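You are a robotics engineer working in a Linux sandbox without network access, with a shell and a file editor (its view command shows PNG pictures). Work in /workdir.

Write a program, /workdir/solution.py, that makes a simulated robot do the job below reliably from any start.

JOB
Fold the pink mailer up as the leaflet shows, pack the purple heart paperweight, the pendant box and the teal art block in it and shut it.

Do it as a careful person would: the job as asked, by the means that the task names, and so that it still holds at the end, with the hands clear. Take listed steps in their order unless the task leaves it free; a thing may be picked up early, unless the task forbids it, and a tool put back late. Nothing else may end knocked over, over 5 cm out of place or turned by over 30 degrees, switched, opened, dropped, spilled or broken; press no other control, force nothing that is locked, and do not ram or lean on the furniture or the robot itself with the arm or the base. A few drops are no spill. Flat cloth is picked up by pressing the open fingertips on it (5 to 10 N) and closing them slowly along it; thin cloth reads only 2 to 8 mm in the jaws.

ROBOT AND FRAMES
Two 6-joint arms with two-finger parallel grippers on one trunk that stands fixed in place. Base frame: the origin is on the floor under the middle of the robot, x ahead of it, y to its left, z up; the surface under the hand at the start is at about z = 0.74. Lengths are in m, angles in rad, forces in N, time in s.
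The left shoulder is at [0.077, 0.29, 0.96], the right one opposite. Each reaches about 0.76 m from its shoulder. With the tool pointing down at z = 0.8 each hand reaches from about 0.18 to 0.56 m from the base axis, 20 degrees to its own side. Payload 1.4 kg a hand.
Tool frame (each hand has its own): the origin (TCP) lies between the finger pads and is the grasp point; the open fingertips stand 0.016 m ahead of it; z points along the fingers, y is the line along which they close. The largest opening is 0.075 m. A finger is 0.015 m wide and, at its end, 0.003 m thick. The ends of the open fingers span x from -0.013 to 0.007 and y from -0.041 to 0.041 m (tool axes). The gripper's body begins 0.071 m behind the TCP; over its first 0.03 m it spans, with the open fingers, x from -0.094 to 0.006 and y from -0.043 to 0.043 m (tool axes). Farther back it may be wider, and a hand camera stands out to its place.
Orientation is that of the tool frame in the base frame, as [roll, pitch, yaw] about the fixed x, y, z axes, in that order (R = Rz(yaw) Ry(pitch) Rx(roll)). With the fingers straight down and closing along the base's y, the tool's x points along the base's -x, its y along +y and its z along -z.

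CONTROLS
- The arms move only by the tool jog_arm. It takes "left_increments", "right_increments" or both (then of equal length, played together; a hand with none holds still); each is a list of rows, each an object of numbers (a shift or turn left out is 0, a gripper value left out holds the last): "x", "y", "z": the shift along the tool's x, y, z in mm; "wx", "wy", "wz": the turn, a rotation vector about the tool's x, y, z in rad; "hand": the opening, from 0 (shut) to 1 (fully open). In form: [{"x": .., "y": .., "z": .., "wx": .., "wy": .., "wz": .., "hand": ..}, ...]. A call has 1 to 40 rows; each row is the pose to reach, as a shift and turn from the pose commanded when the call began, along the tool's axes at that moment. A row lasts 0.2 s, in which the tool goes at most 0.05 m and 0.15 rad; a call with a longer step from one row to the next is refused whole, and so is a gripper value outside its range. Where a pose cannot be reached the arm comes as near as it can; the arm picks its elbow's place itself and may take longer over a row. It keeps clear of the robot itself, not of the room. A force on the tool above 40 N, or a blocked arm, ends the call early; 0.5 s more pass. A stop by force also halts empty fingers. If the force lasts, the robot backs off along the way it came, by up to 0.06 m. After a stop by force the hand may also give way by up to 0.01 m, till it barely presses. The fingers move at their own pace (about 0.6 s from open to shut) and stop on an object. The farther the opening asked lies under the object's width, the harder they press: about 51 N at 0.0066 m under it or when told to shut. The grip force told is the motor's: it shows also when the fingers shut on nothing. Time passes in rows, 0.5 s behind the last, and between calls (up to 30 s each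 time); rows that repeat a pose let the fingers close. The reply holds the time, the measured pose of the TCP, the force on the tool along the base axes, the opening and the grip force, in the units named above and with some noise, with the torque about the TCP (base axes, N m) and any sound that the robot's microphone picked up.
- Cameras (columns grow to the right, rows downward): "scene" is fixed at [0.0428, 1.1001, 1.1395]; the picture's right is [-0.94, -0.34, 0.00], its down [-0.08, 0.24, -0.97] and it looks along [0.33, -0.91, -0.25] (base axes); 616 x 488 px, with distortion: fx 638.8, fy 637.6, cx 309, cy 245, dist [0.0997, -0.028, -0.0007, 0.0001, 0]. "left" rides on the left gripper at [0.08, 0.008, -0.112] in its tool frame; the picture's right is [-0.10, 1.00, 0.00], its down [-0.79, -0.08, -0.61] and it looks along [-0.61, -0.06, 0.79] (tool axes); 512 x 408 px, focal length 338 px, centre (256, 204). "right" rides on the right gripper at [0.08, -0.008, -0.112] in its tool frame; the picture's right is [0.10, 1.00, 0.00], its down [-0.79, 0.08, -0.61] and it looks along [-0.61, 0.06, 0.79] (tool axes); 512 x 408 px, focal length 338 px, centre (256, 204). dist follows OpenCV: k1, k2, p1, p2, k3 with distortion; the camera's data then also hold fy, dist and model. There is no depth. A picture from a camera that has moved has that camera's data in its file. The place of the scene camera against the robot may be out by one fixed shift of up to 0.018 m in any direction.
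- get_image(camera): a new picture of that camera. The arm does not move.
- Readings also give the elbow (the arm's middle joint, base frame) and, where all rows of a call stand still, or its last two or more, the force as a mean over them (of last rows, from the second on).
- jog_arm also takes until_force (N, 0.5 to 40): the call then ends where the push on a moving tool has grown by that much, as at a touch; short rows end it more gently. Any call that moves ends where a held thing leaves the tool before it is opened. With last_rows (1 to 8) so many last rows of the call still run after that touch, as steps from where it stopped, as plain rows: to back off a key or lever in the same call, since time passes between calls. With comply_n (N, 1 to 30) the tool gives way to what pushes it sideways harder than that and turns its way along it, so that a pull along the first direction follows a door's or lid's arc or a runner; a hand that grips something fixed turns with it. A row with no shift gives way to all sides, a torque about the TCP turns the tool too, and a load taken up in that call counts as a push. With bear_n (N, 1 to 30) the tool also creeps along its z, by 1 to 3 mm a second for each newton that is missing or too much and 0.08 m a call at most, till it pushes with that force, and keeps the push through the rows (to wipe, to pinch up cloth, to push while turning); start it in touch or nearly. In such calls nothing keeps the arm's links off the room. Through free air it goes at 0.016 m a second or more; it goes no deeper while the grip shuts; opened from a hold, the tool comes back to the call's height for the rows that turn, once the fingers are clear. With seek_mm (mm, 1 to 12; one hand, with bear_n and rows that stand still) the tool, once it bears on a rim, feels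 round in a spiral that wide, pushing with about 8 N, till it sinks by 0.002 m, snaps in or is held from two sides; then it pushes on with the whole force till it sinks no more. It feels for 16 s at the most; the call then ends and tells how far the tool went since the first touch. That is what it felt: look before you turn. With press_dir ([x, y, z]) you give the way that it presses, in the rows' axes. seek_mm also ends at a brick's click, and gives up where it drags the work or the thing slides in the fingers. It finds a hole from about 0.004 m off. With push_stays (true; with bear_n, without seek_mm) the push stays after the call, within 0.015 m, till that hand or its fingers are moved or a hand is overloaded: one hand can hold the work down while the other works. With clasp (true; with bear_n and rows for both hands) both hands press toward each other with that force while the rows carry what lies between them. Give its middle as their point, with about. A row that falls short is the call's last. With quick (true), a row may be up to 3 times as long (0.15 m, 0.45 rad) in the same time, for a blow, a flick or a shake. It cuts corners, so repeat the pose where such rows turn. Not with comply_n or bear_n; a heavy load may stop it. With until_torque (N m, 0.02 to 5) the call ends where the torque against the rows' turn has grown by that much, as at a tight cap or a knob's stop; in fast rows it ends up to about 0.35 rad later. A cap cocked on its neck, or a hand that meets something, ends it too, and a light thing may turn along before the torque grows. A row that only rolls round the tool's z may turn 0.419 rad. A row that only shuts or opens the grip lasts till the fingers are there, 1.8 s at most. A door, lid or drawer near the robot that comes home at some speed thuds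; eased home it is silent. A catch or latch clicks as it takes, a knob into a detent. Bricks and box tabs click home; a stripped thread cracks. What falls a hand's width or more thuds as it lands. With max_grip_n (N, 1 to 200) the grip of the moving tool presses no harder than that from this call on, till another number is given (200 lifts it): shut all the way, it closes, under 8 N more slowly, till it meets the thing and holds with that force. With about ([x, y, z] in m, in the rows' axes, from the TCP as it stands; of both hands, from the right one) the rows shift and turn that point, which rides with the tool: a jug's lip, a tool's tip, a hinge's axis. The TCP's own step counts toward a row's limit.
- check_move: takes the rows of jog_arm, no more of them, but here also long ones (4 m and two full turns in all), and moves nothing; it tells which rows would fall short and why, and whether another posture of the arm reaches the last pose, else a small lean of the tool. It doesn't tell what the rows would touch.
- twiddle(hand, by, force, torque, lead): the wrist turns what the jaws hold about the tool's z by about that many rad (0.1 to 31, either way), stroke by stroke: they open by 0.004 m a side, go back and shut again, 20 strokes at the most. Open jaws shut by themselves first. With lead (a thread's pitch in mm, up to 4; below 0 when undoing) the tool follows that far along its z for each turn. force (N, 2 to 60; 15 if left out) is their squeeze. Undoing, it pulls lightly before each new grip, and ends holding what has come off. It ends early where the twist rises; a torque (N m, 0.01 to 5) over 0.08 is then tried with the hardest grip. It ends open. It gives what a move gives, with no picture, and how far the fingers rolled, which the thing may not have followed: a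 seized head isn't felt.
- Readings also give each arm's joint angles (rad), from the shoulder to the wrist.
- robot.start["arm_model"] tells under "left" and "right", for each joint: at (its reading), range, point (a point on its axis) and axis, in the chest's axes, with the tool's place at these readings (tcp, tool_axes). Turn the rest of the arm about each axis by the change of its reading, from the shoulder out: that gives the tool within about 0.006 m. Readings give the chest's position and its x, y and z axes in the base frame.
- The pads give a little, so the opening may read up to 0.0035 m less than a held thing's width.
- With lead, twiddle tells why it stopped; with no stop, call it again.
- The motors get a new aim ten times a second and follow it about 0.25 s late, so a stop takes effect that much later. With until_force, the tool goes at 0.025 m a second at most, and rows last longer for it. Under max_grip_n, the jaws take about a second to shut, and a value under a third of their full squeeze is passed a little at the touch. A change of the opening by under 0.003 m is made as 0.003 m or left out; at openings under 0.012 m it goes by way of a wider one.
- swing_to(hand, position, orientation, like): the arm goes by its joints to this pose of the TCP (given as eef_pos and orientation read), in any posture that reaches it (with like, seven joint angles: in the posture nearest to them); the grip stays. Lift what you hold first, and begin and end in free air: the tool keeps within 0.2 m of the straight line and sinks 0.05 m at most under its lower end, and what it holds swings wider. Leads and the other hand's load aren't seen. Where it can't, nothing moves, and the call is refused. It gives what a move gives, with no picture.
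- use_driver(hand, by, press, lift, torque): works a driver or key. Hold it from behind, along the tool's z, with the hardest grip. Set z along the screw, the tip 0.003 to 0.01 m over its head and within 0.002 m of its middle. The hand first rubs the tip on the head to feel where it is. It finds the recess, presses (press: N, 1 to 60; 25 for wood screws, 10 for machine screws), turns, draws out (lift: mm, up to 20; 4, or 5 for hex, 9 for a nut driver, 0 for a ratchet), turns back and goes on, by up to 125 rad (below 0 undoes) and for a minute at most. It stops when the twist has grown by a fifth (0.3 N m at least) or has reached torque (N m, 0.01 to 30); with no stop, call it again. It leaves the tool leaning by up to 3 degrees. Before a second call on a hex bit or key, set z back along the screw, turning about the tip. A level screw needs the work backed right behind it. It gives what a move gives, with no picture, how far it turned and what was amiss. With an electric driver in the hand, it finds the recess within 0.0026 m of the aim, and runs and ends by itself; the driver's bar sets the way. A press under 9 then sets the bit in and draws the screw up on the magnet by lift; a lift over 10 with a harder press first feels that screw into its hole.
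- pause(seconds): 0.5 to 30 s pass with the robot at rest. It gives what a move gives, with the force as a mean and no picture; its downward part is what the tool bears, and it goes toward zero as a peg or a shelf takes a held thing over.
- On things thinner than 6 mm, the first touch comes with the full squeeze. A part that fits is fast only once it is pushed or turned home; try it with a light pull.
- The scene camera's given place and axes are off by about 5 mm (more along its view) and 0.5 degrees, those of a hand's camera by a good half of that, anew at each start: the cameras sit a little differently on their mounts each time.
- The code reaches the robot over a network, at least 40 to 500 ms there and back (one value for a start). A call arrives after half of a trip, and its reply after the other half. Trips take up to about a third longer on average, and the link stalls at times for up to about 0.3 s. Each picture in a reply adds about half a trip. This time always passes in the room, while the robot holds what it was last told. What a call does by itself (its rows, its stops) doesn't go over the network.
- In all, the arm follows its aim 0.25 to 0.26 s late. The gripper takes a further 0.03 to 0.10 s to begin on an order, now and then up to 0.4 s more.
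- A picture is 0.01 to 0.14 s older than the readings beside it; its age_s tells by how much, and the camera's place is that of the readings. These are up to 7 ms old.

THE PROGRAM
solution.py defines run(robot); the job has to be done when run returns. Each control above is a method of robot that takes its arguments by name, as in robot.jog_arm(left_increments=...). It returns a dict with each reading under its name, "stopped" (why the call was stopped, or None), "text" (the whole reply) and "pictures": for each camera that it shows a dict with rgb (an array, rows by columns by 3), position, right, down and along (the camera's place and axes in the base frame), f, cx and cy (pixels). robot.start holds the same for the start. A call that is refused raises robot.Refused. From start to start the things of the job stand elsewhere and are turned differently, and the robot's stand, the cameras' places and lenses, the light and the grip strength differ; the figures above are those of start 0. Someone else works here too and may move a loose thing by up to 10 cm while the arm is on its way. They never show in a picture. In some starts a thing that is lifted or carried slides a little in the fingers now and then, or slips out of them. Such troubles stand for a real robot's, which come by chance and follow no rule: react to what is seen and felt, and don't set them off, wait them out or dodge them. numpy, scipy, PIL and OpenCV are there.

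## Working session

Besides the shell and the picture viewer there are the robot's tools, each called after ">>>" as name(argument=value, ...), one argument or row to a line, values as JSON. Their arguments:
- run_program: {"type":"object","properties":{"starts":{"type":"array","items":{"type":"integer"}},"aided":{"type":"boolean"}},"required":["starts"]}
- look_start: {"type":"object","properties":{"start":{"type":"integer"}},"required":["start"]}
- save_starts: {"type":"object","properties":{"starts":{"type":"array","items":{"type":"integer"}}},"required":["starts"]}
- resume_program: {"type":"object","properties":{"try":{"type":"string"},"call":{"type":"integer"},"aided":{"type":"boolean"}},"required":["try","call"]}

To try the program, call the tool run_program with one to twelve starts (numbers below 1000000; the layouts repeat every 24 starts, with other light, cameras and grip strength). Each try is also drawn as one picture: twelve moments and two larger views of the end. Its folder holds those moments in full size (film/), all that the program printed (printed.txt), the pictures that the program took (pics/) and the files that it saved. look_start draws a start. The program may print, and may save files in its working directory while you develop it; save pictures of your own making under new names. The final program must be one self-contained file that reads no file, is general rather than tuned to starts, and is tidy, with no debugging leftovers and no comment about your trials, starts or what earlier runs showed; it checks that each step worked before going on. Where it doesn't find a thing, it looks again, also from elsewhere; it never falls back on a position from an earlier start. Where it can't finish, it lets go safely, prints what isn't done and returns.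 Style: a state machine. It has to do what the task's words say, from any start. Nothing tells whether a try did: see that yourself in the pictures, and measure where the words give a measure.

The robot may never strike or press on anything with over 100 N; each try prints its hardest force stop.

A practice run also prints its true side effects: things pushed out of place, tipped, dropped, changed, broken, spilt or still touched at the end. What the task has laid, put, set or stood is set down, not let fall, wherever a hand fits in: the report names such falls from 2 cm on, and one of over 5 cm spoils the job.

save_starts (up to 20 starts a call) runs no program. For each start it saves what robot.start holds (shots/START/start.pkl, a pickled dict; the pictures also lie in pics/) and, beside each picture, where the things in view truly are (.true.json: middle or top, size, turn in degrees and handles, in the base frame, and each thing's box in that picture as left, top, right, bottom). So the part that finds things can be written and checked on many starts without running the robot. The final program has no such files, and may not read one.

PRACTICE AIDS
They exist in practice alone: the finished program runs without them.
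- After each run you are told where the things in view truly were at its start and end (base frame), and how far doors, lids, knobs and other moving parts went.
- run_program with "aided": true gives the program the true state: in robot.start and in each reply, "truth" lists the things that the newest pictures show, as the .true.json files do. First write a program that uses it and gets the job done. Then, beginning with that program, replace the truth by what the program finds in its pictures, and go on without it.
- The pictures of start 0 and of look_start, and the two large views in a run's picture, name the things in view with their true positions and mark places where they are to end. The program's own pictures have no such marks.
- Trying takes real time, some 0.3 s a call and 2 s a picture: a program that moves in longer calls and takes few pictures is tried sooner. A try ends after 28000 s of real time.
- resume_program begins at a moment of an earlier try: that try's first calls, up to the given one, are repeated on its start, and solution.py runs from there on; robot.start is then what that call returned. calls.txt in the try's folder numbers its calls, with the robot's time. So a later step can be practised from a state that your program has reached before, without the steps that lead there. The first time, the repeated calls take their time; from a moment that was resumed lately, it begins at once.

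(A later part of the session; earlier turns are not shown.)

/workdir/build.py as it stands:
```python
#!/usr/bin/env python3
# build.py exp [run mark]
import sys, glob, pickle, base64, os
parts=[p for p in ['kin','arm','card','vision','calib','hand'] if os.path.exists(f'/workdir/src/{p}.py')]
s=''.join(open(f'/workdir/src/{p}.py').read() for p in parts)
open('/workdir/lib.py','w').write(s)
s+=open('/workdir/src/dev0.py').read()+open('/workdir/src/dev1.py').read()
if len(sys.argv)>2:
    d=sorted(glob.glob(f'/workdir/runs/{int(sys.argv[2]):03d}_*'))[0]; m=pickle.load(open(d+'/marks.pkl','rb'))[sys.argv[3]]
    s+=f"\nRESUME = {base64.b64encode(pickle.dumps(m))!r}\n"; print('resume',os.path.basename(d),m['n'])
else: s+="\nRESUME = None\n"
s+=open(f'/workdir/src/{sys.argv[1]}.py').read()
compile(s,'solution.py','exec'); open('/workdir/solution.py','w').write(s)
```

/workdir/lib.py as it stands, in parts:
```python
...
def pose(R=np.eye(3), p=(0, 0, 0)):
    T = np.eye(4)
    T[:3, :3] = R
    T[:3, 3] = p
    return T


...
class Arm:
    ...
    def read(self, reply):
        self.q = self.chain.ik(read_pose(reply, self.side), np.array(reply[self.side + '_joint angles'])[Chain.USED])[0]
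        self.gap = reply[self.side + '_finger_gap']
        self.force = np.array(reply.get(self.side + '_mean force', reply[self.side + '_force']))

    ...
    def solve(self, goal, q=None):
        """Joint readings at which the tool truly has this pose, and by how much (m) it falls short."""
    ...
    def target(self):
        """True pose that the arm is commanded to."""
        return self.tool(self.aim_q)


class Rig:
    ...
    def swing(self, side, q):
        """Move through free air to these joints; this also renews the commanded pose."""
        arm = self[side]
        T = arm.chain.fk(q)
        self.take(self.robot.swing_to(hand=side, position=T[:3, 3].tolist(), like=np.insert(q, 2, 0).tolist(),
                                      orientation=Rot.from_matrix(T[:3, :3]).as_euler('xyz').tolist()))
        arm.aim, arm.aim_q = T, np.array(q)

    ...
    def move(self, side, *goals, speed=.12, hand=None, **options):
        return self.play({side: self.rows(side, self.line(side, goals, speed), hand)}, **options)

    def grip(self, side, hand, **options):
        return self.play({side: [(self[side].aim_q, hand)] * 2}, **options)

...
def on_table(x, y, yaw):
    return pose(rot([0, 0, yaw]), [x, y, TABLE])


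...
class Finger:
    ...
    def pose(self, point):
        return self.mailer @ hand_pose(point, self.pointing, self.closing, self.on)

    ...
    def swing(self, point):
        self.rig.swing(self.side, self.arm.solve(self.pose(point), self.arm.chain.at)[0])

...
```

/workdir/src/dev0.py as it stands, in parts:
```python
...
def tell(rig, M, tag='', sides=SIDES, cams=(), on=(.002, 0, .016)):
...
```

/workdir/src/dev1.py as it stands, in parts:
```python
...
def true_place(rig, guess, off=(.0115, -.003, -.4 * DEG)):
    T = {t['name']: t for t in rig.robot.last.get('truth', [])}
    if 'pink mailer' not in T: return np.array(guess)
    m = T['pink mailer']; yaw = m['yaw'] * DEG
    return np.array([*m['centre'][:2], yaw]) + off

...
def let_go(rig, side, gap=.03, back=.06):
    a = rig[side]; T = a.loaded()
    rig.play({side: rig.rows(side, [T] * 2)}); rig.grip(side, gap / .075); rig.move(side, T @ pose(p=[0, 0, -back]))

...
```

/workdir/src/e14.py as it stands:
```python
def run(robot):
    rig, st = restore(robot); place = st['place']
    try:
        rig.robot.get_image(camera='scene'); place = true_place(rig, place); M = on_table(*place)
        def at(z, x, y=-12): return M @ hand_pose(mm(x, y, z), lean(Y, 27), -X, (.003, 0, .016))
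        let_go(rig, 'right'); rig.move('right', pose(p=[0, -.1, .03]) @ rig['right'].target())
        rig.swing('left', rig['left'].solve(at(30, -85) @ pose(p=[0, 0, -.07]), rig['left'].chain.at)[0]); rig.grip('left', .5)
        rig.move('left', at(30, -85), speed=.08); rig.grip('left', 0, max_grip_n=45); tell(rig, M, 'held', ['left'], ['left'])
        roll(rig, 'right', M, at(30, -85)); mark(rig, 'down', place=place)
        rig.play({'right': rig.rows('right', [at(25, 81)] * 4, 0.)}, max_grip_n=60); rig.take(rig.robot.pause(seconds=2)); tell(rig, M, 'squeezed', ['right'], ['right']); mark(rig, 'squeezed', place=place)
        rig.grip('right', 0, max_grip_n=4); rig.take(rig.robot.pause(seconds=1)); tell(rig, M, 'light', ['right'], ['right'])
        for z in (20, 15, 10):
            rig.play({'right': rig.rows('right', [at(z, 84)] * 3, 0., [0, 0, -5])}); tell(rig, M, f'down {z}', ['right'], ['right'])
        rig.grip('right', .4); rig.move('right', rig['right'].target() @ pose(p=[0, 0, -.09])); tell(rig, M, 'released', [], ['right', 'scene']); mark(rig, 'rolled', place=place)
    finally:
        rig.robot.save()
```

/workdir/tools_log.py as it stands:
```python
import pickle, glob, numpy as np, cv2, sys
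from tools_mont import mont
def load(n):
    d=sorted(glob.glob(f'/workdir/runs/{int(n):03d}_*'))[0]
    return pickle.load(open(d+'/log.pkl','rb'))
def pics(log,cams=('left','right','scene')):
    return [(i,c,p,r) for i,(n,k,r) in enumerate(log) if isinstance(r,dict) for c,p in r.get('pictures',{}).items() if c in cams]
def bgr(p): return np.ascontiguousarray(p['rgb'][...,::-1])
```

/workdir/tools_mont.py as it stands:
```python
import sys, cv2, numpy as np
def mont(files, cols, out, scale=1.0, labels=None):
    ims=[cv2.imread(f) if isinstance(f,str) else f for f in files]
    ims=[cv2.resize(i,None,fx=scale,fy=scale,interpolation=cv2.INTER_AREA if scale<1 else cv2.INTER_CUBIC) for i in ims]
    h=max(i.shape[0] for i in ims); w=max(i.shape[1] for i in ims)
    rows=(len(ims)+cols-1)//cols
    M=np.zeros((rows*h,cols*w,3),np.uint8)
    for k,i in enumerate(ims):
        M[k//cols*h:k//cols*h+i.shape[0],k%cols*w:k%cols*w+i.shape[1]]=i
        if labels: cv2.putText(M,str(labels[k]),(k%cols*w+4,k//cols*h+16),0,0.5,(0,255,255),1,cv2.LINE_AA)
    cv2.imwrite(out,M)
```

>>> resume_program(
  try="038_start0",
  call=322,
  aided=true,
)

```text
start 0: the program ran to its end; ended at 584 s after 41 calls; force stops 2, the hardest at 42 N; side effects: none; picture: runs/039_start0/film.png
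truly, at the start (base frame, m): pink mailer middle [0.405, -0.06, 0.741], turned -68.0 degrees; purple heart paperweight middle [0.484, 0.293, 0.748], turned 101.0 degrees; pink mailer inside top [0.408, -0.058, 0.743], turned -68.0 degrees; pendant box middle [0.691, 0.121, 0.748], turned 87.0 degrees; teal art block middle [0.436, -0.408, 0.748], turned 35.0 degrees; pink mailer front wall middle [0.33, -0.089, 0.741], turned to 0.0 degrees (shut 90.0, open 0.0); pink mailer right front ear middle [0.371, -0.189, 0.741], turned to -0.0 degrees (shut 90.0, open 0.0); pink mailer left inner wall middle [0.337, 0.109, 0.741], turned to -0.0 degrees (shut 90.0, open 0.0); pink mailer left wall top middle [0.349, 0.08, 0.741], turned to -0.0 degrees (shut 90.0, open 0.0); pink mailer left outer wall middle [0.361, 0.05, 0.741], turned to -0.0 degrees (shut 90.0, open 0.0); pink mailer left front ear middle [0.291, 0.011, 0.741], turned to -0.0 degrees (shut 90.0, open 0.0); pink mailer right outer wall middle [0.448, -0.169, 0.741], turned to -0.0 degrees (shut 90.0, open 0.0); pink mailer right wall top middle [0.46, -0.199, 0.741], turned to -0.0 degrees (shut 90.0, open 0.0); pink mailer left back ear middle [0.438, 0.069, 0.741], turned to 0.0 degrees (shut 90.0, open 0.0); pink mailer right inner wall middle [0.472, -0.228, 0.741], turned to -0.0 degrees (shut 90.0, open 0.0); pink mailer back wall middle [0.479, -0.03, 0.741], turned to -0.0 degrees (shut 90.0, open 0.0)
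truly, at the end (base frame, m): pink mailer middle [0.495, -0.005, 0.741], turned -98.0 degrees; purple heart paperweight middle [0.484, 0.293, 0.748], turned 101.0 degrees; pendant box middle [0.691, 0.121, 0.748], turned 87.0 degrees; teal art block middle [0.436, -0.408, 0.748], turned 35.0 degrees; pink mailer left front ear middle [0.478, 0.083, 0.769], turned to 89.7 degrees (shut 90.0, open 0.0); pink mailer front wall middle [0.444, 0.002, 0.77], turned to 91.3 degrees (shut 90.0, open 0.0); pink mailer left inner wall middle [0.506, 0.076, 0.771], turned to 85.3 degrees (shut 90.0, open 0.0); pink mailer left outer wall middle [0.507, 0.083, 0.771], turned to 89.5 degrees (shut 90.0, open 0.0); pink mailer left wall top middle [0.506, 0.079, 0.799], turned to 94.0 degrees (shut 90.0, open 0.0); pink mailer right front ear middle [0.456, -0.083, 0.769], turned to 94.9 degrees (shut 90.0, open 0.0); pink mailer right outer wall middle [0.479, -0.121, 0.742], turned to 0.2 degrees (shut 90.0, open 0.0); pink mailer right wall top middle [0.475, -0.153, 0.742], turned to -0.0 degrees (shut 90.0, open 0.0); pink mailer right back ear middle [0.512, -0.094, 0.769], turned to 86.9 degrees (shut 90.0, open 0.0); pink mailer right inner wall middle [0.471, -0.185, 0.742], turned to 1.0 degrees (shut 90.0, open 0.0); pink mailer right lid wing middle [0.534, -0.109, 0.85], turned to 1.0 degrees (shut 90.0, open 0.0); pink mailer back wall middle [0.546, -0.012, 0.771], turned to 89.3 degrees (shut 90.0, open 0.0)
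truly, parts that move: pink mailer front wall turns from 90 (shut) to 0 (open) degrees: 0 at the start, 0 to 91.3 on the way, 91.3 at the end; pink mailer right front ear turns from 90 (shut) to 0 (open) degrees: -0 at the start, -0 to 95 on the way, 94.9 at the end; pink mailer left inner wall turns from 90 (shut) to 0 (open) degrees: -0 at the start, -0 to 103.6 on the way, 85.3 at the end; pink mailer left wall top turns from 90 (shut) to 0 (open) degrees: -0 at the start, -0 to 94.5 on the way, 94 at the end; pink mailer left outer wall turns from 90 (shut) to 0 (open) degrees: -0 at the start, -0 to 89.7 on the way, 89.5 at the end; pink mailer left front ear turns from 90 (shut) to 0 (open) degrees: -0 at the start, -0 to 89.7 on the way, 89.7 at the end; pink mailer right outer wall turns from 90 (shut) to 0 (open) degrees: -0 at the start, -0 to 0.7 on the way, 0.2 at the end; pink mailer right wall top turns from 90 (shut) to 0 (open) degrees: -0 at the start, -0.4 to -0 on the way, -0 at the end
   STOP 331 stopped in row 1 (left hand): the force on the tool passed its limit at 40 N (the readings are from after the stop); the commanded pose is now the measured one
332 held  l:[-74.4  12.   53. ] d[0. 0. 0.] P[0. 0. 0.] g19.1 B=89 F=91 feL=90 iL=85 wL=1 oL=90 tL=94 feR=95 iR=1 wR=1 M=[493, -9, 741],-97,t0
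336 tilted  B=89 F=91 beL=89 feL=90 iL=85 wL=1 oL=90 tL=94 feR=95 iR=1 M=[495, -5, 741],-98,t0
339 under  B=89 F=91 feL=90 iL=85 wL=1 oL=90 tL=94 beR=87 feR=95 iR=1 M=[495, -5, 741],-98,t0
341 up  F=91 feL=90 iL=85 oL=90 tL=94 beR=87 feR=95 iR=1 wR=1 M=[495, -5, 741],-98,t0
343 psi 90  r:[ 72.7 -11.1  62.2] d[-0.9  0.1  1.6] P[-0.3  0.6 -1.9] g69.5 F=91 feL=90 iL=85 oL=90 tL=94 beR=87 feR=95 iR=1 wR=1 M=[495, -5, 741],-98,t0
345 psi 140  r:[ 73.4 -11.4  32. ] d[-1.2 -0.3  1. ] P[ 0.1  0.4 -1.2] g44.5 B=89 F=91 feL=90 iL=85 oL=90 tL=94 beR=87 feR=95 iR=1 wR=1 M=[495, -5, 741],-98,t0
347 psi 175  r:[ 84.7 -10.6  18.4] d[0.6 0.6 0.9] P[-0.2  0.3 -1.2] g17.4 B=89 F=91 feL=90 iL=85 oL=90 tL=94 beR=87 feR=95 iR=1 wR=1 M=[495, -5, 741],-98,t0
MARK down 347
350 squeezed  r:[ 81.2 -11.4  23.4] d[ 0.2 -0.3 -2.1] P[ 0.2 -0.8  2.6] g0.0 B=89 F=91 feL=90 iL=85 oL=90 tL=94 beR=87 feR=95 iR=1 wR=1 M=[495, -5, 741],-98,t0
MARK squeezed 350
353 light  r:[ 81.1 -11.3  23.6] d[ 0.1 -0.2 -1.8] P[ 0.2 -0.7  2.3] g0.0 B=89 F=91 feL=90 iL=85 oL=90 tL=94 beR=87 feR=95 iR=1 wR=1 M=[495, -5, 741],-98,t0
355 down 20  r:[ 88.7 -19.3  15.8] d[0.4 0.1 1.5] P[-0.2  0.3 -1.4] g0.0 B=89 F=91 feL=90 iL=85 oL=90 tL=94 beR=87 feR=95 iR=1 wR=1 M=[495, -5, 741],-98,t0
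357 down 15  r:[ 88.9 -19.3  10.8] d[0.5 0.1 1.5] P[-0.2  0.3 -1.4] g0.0 B=89 F=91 feL=90 iL=85 oL=90 tL=94 beR=87 feR=95 iR=1 wR=1 M=[495, -5, 741],-98,t0
359 down 10  r:[ 89.3 -19.6   5.6] d[ 0.9 -0.2  1.3] P[-0.3  0.4 -1.4] g0.0 B=89 F=91 feL=90 iL=85 oL=90 tL=94 beR=87 feR=95 iR=1 wR=1 M=[495, -5, 741],-98,t0
363 released  B=89 F=91 feL=90 iL=85 oL=90 tL=94 beR=87 feR=95 iR=1 wR=1 M=[495, -5, 741],-98,t0
MARK rolled 363
```

```bash
cd /workdir && python3 - <<'EOF'
s=open('src/e14.py').read()
s=s.replace("""        rig.swing('left', rig['left'].solve(at(30, -85) @ pose(p=[0, 0, -.07]), rig['left'].chain.at)[0]); rig.grip('left', .5)
""","""        tell(rig, M, 'R free', [], ['scene']); rig.move('left', pose(p=[-.06, .1, .03]) @ rig['left'].target())
        rig.swing('left', rig['left'].solve(at(30, -85) @ pose(p=[0, 0, -.1]), rig['left'].chain.at)[0]); rig.grip('left', .5); tell(rig, M, 'L ready', [], ['scene'])
        place = true_place(rig, place); M = on_table(*place); rig.move('left', at(30, -85) @ pose(p=[0, 0, -.06]))
""").replace("let_go(rig, 'right'); rig.move('right', pose(p=[0, -.1, .03])","let_go(rig, 'right'); rig.move('right', pose(p=[-.04, -.1, .03])")
open('src/e14.py','w').write(s)
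EOF
./py build.py e14 38 rolled && ./py mock.py | grep -E '!|Err|Fail'
```

```text
resume 038_start0 322
   ! arms 23 palm wrist
   ! arms 23 palm wrist
   ! arms 23 finger finger
   ! arms 23 j5 j5
```

>>> resume_program(
  try="038_start0",
  call=322,
  aided=true,
)

```text
start 0: the program ran to its end; ended at 589 s after 45 calls; force stops 0; side effects: mailer left side is still touched; mailer left inner is still touched; picture: runs/040_start0/film.png
truly, at the start (base frame, m): pink mailer middle [0.405, -0.06, 0.741], turned -68.0 degrees; purple heart paperweight middle [0.484, 0.293, 0.748], turned 101.0 degrees; pink mailer inside top [0.408, -0.058, 0.743], turned -68.0 degrees; pendant box middle [0.691, 0.121, 0.748], turned 87.0 degrees; teal art block middle [0.436, -0.408, 0.748], turned 35.0 degrees; pink mailer front wall middle [0.33, -0.089, 0.741], turned to 0.0 degrees (shut 90.0, open 0.0); pink mailer right front ear middle [0.371, -0.189, 0.741], turned to -0.0 degrees (shut 90.0, open 0.0); pink mailer left inner wall middle [0.337, 0.109, 0.741], turned to -0.0 degrees (shut 90.0, open 0.0); pink mailer left wall top middle [0.349, 0.08, 0.741], turned to -0.0 degrees (shut 90.0, open 0.0); pink mailer left outer wall middle [0.361, 0.05, 0.741], turned to -0.0 degrees (shut 90.0, open 0.0); pink mailer left front ear middle [0.291, 0.011, 0.741], turned to -0.0 degrees (shut 90.0, open 0.0); pink mailer right outer wall middle [0.448, -0.169, 0.741], turned to -0.0 degrees (shut 90.0, open 0.0); pink mailer right wall top middle [0.46, -0.199, 0.741], turned to -0.0 degrees (shut 90.0, open 0.0); pink mailer left back ear middle [0.438, 0.069, 0.741], turned to 0.0 degrees (shut 90.0, open 0.0); pink mailer right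 inner wall middle [0.472, -0.228, 0.741], turned to -0.0 degrees (shut 90.0, open 0.0); pink mailer back wall middle [0.479, -0.03, 0.741], turned to -0.0 degrees (shut 90.0, open 0.0)
truly, at the end (base frame, m): pink mailer middle [0.456, 0.004, 0.741], turned -95.0 degrees; purple heart paperweight middle [0.484, 0.293, 0.748], turned 101.0 degrees; pendant box middle [0.691, 0.121, 0.748], turned 87.0 degrees; teal art block middle [0.436, -0.408, 0.748], turned 35.0 degrees; pink mailer left front ear middle [0.434, 0.091, 0.77], turned to 89.5 degrees (shut 90.0, open 0.0); pink mailer left wall top middle [0.463, 0.088, 0.799], turned to 94.4 degrees (shut 90.0, open 0.0); pink mailer left inner wall middle [0.463, 0.085, 0.771], turned to 86.1 degrees (shut 90.0, open 0.0); pink mailer left outer wall middle [0.463, 0.092, 0.771], turned to 89.9 degrees (shut 90.0, open 0.0); pink mailer right inner wall middle [0.448, -0.091, 0.799], turned to 65.3 degrees (shut 90.0, open 0.0); pink mailer right front ear middle [0.42, -0.079, 0.77], turned to 88.6 degrees (shut 90.0, open 0.0); pink mailer right wall top middle [0.446, -0.119, 0.791], turned to 51.8 degrees (shut 90.0, open 0.0); pink mailer front wall middle [0.404, 0.008, 0.77], turned to 88.4 degrees (shut 90.0, open 0.0); pink mailer left lid wing middle [0.518, 0.097, 0.85], turned to 0.7 degrees (shut 90.0, open 0.0); pink mailer right outer wall middle [0.447, -0.102, 0.764], turned to 51.8 degrees (shut 90.0, open 0.0); pink mailer back wall middle [0.508, -0.001, 0.771], turned to 88.2 degrees (shut 90.0, open 0.0); pink mailer right back ear middle [0.479, -0.085, 0.77], turned to 87.0 degrees (shut 90.0, open 0.0)
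truly, parts that move: pink mailer front wall turns from 90 (shut) to 0 (open) degrees: 0 at the start, 0 to 89.1 on the way, 88.4 at the end; pink mailer right front ear turns from 90 (shut) to 0 (open) degrees: -0 at the start, -0 to 95 on the way, 88.6 at the end; pink mailer left inner wall turns from 90 (shut) to 0 (open) degrees: -0 at the start, -0 to 86.3 on the way, 86.1 at the end; pink mailer left wall top turns from 90 (shut) to 0 (open) degrees: -0 at the start, -0 to 94.5 on the way, 94.4 at the end; pink mailer left outer wall turns from 90 (shut) to 0 (open) degrees: -0 at the start, -0 to 90.1 on the way, 89.9 at the end; pink mailer left front ear turns from 90 (shut) to 0 (open) degrees: -0 at the start, -0 to 89.6 on the way, 89.5 at the end; pink mailer right outer wall turns from 90 (shut) to 0 (open) degrees: -0 at the start, -0 to 90.4 on the way, 51.8 at the end; pink mailer right wall top turns from 90 (shut) to 0 (open) degrees: -0 at the start, -0.4 to 98.2 on the way, 51.8 at the end
328 R free  B=89 F=89 feL=89 iL=85 wL=1 oL=90 tL=94 iR=1 tuck=-16 M=[454, 3, 741],-95,t0
332 L ready  F=89 feL=89 iL=85 wL=1 oL=90 tL=94 feR=95 iR=1 wR=1 M=[454, 3, 741],-95,t0
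336 held  l:[-85.1 -11.1  32. ] d[-0.1  0.   1.6] P[ 0.2  0.7 -2. ] g8.8 B=89 F=89 feL=90 iL=86 wL=1 oL=90 tL=94 feR=95 iR=1 wR=1 M=[455, 1, 742],-95,t0
340 tilted  B=89 F=89 feL=89 iL=86 wL=1 oL=90 tL=94 feR=95 iR=1 M=[455, 2, 752],-95,t7
343 under  B=89 F=89 feL=90 iL=86 wL=1 oL=90 tL=94 feR=95 iR=4 oR=8 tR=5 M=[456, 3, 743],-95,t1
345 up  F=89 beL=90 feL=90 iL=86 wL=1 oL=90 tL=94 feR=95 iR=6 wR=1 oR=82 tR=7 M=[456, 3, 743],-95,t1
347 psi 90  r:[67.5 -8.8 64.5] d[-6.1  2.3  4. ] P[ 0.9  0.1 -1.2] g67.2 F=89 feL=89 iL=86 wL=1 oL=90 tL=94 beR=89 feR=95 iR=12 wR=1 oR=89 tR=72 M=[456, 3, 741],-95,t0
349 psi 140  r:[68.1 -7.9 34. ] d[-6.4  3.2  3.1] P[ 1.1  0.  -1.1] g44.7 F=89 feL=89 iL=86 wL=1 oL=90 tL=94 beR=89 feR=91 iR=32 wR=1 oR=88 tR=98 M=[456, 3, 741],-95,t0
351 psi 175  r:[79.5 -6.3 26.2] d[-4.6  4.8  8.7] P[-0.4  1.7 -7.6] g20.8 F=89 feL=89 iL=86 wL=1 oL=90 tL=94 beR=90 feR=91 iR=68 wR=1 oR=90 tR=93 M=[456, 3, 741],-95,t0
MARK down 351
354 squeezed  r:[82.3 -8.4 27.4] d[1.3 2.7 2. ] P[-0.4 -0.2 -1.1] g8.6 F=88 feL=90 iL=86 wL=1 oL=90 tL=94 beR=90 feR=90 iR=112 wR=1 oR=90 tR=68 M=[456, 4, 741],-95,t0
MARK squeezed 354
357 light  r:[82.3 -8.5 27.3] d[1.3 2.6 1.9] P[-0.4 -0.3 -1. ] g8.6 F=88 feL=90 iL=86 wL=1 oL=90 tL=94 beR=90 feR=90 iR=112 wR=1 oR=90 tR=68 M=[456, 4, 741],-95,t0
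359 down 20  r:[83.8 -7.1 26.6] d[-4.8 12.  12.8] P[ -0.7   1.1 -10. ] g8.6 F=88 feL=90 iL=86 wL=1 oL=90 tL=94 beR=90 feR=90 iR=112 wR=1 oR=90 tR=68 M=[456, 4, 741],-95,t0
361 down 15  r:[84.4 -6.8 25.8] d[-4.2 12.4 17.1] P[ -1.5   2.7 -15.1] g8.6 F=88 feL=90 iL=86 wL=1 oL=90 tL=94 beR=90 feR=90 iR=111 wR=1 oR=90 tR=69 M=[456, 4, 741],-95,t0
363 down 10  r:[86.  -8.3 21.9] d[-2.7 10.9 18.1] P[ -1.9   3.5 -17.2] g8.6 F=88 feL=90 iL=86 wL=1 oL=90 tL=94 beR=90 feR=90 iR=111 wR=1 oR=90 tR=69 M=[456, 4, 741],-95,t0
367 released  B=88 F=88 feL=90 iL=86 wL=1 oL=90 tL=94 beR=87 feR=89 iR=65 oR=52 tR=52 M=[456, 4, 741],-95,t0
MARK rolled 367
```

```bash
cd /workdir && ls runs/040_start0/film | head -20 && cat > tmp/t.py <<'EOF'
from tools_log import *
L=load(40); P=pics(L,['scene','right','left'])
sel=[p for p in P if p[3].get('n') in (328,340,343,367,366)]
L2=load(35); sel+=[p for p in pics(L2,['right','left']) if p[3].get('n') in (258,246)]
mont([bgr(p[2]) for p in sel][:6],3,'tmp/m1.png',1.0,[str(p[3].get('n')) for p in sel][:6]); print([p[3].get('n') for p in sel])
for n,k,r in L[1:7]: print(r['n'],n,[round(v,3) for v in r.get('right_eef_pos',[])],r.get('right_force'),r.get('right_finger_gap'),r.get('left_eef_pos'),r.get('left_force'))
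EOF
./py tmp/t.py
```

```text
00_534s.png
01_534s.png
02_534s.png
03_535s.png
04_541s.png
05_541s.png
06_546s.png
07_546s.png
08_577s.png
09_589s.png
10_589s.png
11_589s.png
[328, 340, 343, 366, 367, 258]
323 get_image [] None None None None
324 jog_arm [0.456, -0.09, 0.796] [-1.3, -0.7, -0.9] 0.0021 [0.4085, 0.0853, 0.8484] [0.1, -1.7, -0.7]
325 jog_arm [0.458, -0.089, 0.798] [-0.1, 0.0, -0.1] 0.03 [0.4086, 0.0853, 0.8485] [1.3, -0.1, -0.5]
326 jog_arm [0.41, -0.086, 0.833] [1.5, 0.0, -0.3] 0.03 [0.4086, 0.0853, 0.8486] [0.6, -0.4, -0.5]
327 jog_arm [0.365, -0.185, 0.857] [0.9, 0.5, -0.9] 0.03 [0.4086, 0.0852, 0.8486] [0.2, -0.2, -1.0]
328 get_image [] None None None None
```

View /workdir/tmp/m1.png

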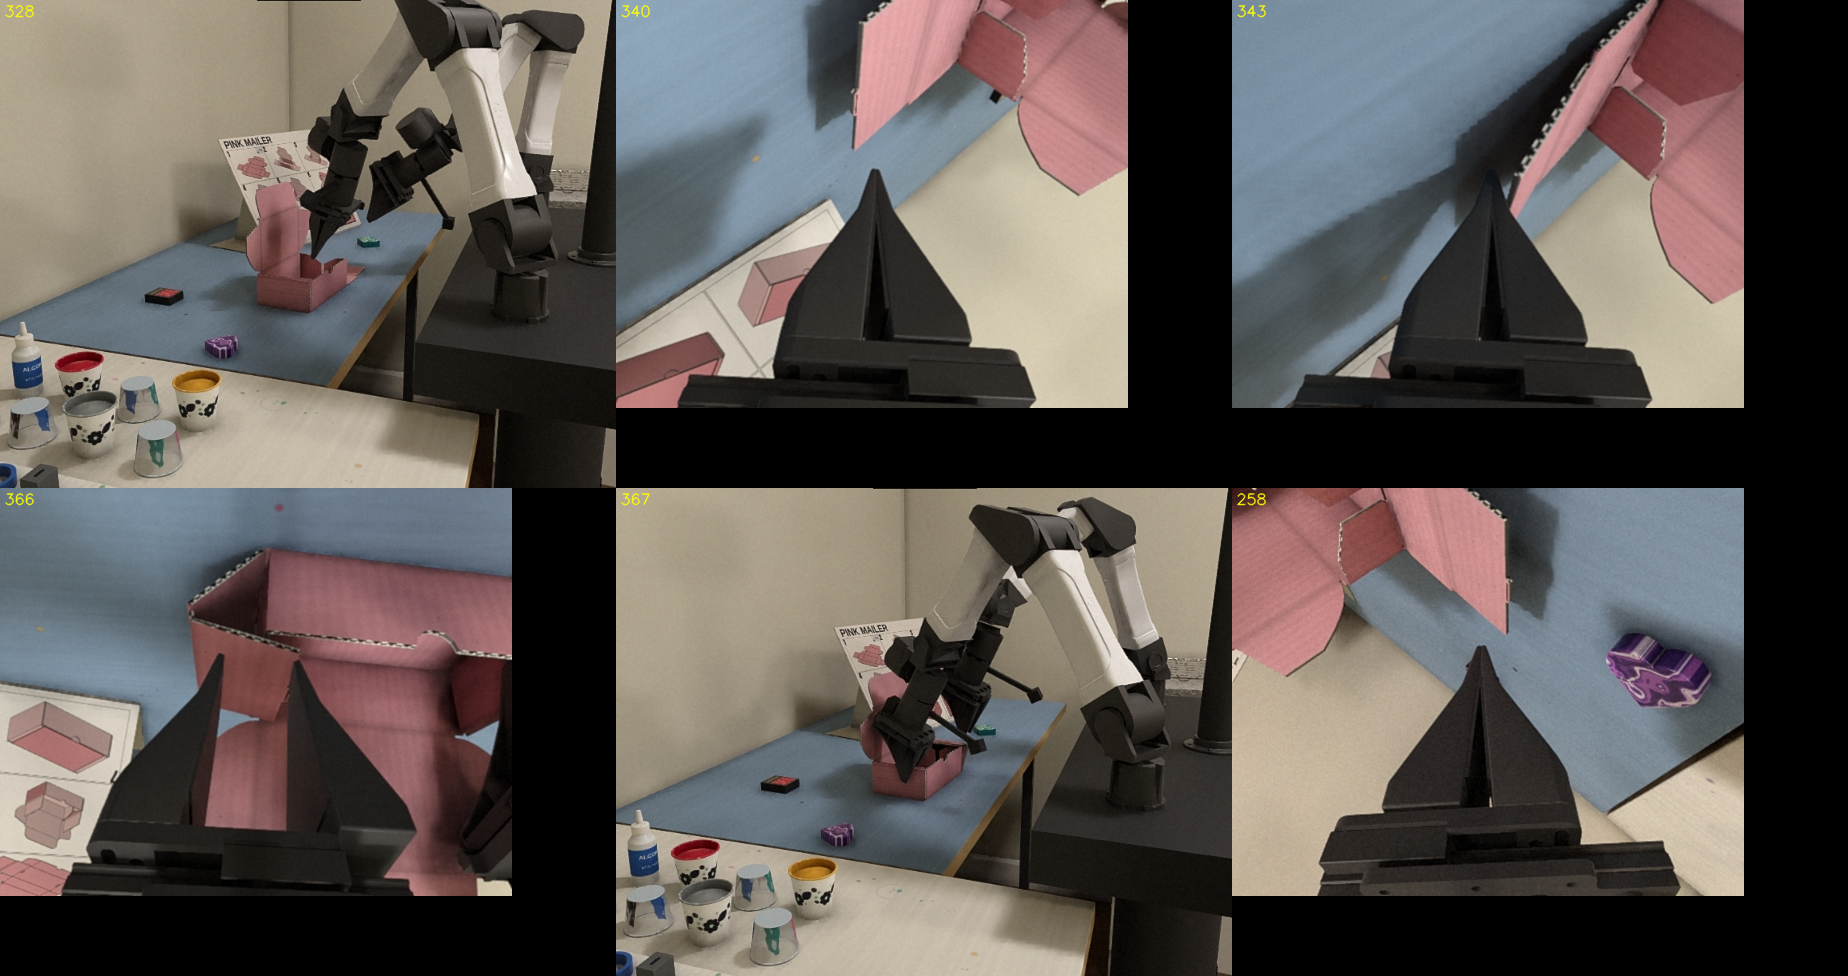

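```bash
cd /workdir && ls && ls src && wc -l src/*.py
```

```text
build.py
geo.py
lib.py
mock.py
pics
py
runs
shots
show.py
solution.py
src
start0
tmp
tools_log.py
tools_mont.py
arm.py
calib.py
card.py
dev0.py
dev1.py
e1.py
e10.py
e11.py
e12.py
e13.py
e14.py
e2.py
e3.py
e4.py
e5.py
e6.py
e7.py
e8.py
e9.py
exp_cal.py
exp_turn.py
hand.py
kin.py
vision.py
  187 src/arm.py
   76 src/calib.py
   69 src/card.py
   46 src/dev0.py
  134 src/dev1.py
   20 src/e1.py
   19 src/e10.py
   23 src/e11.py
   20 src/e12.py
   12 src/e13.py
   19 src/e14.py
   43 src/e2.py
   38 src/e3.py
   37 src/e4.py
   37 src/e5.py
   69 src/e6.py
   31 src/e7.py
   22 src/e8.py
   31 src/e9.py
   59 src/exp_cal.py
   26 src/exp_turn.py
   57 src/hand.py
   99 src/kin.py
  130 src/vision.py
 1304 total
```

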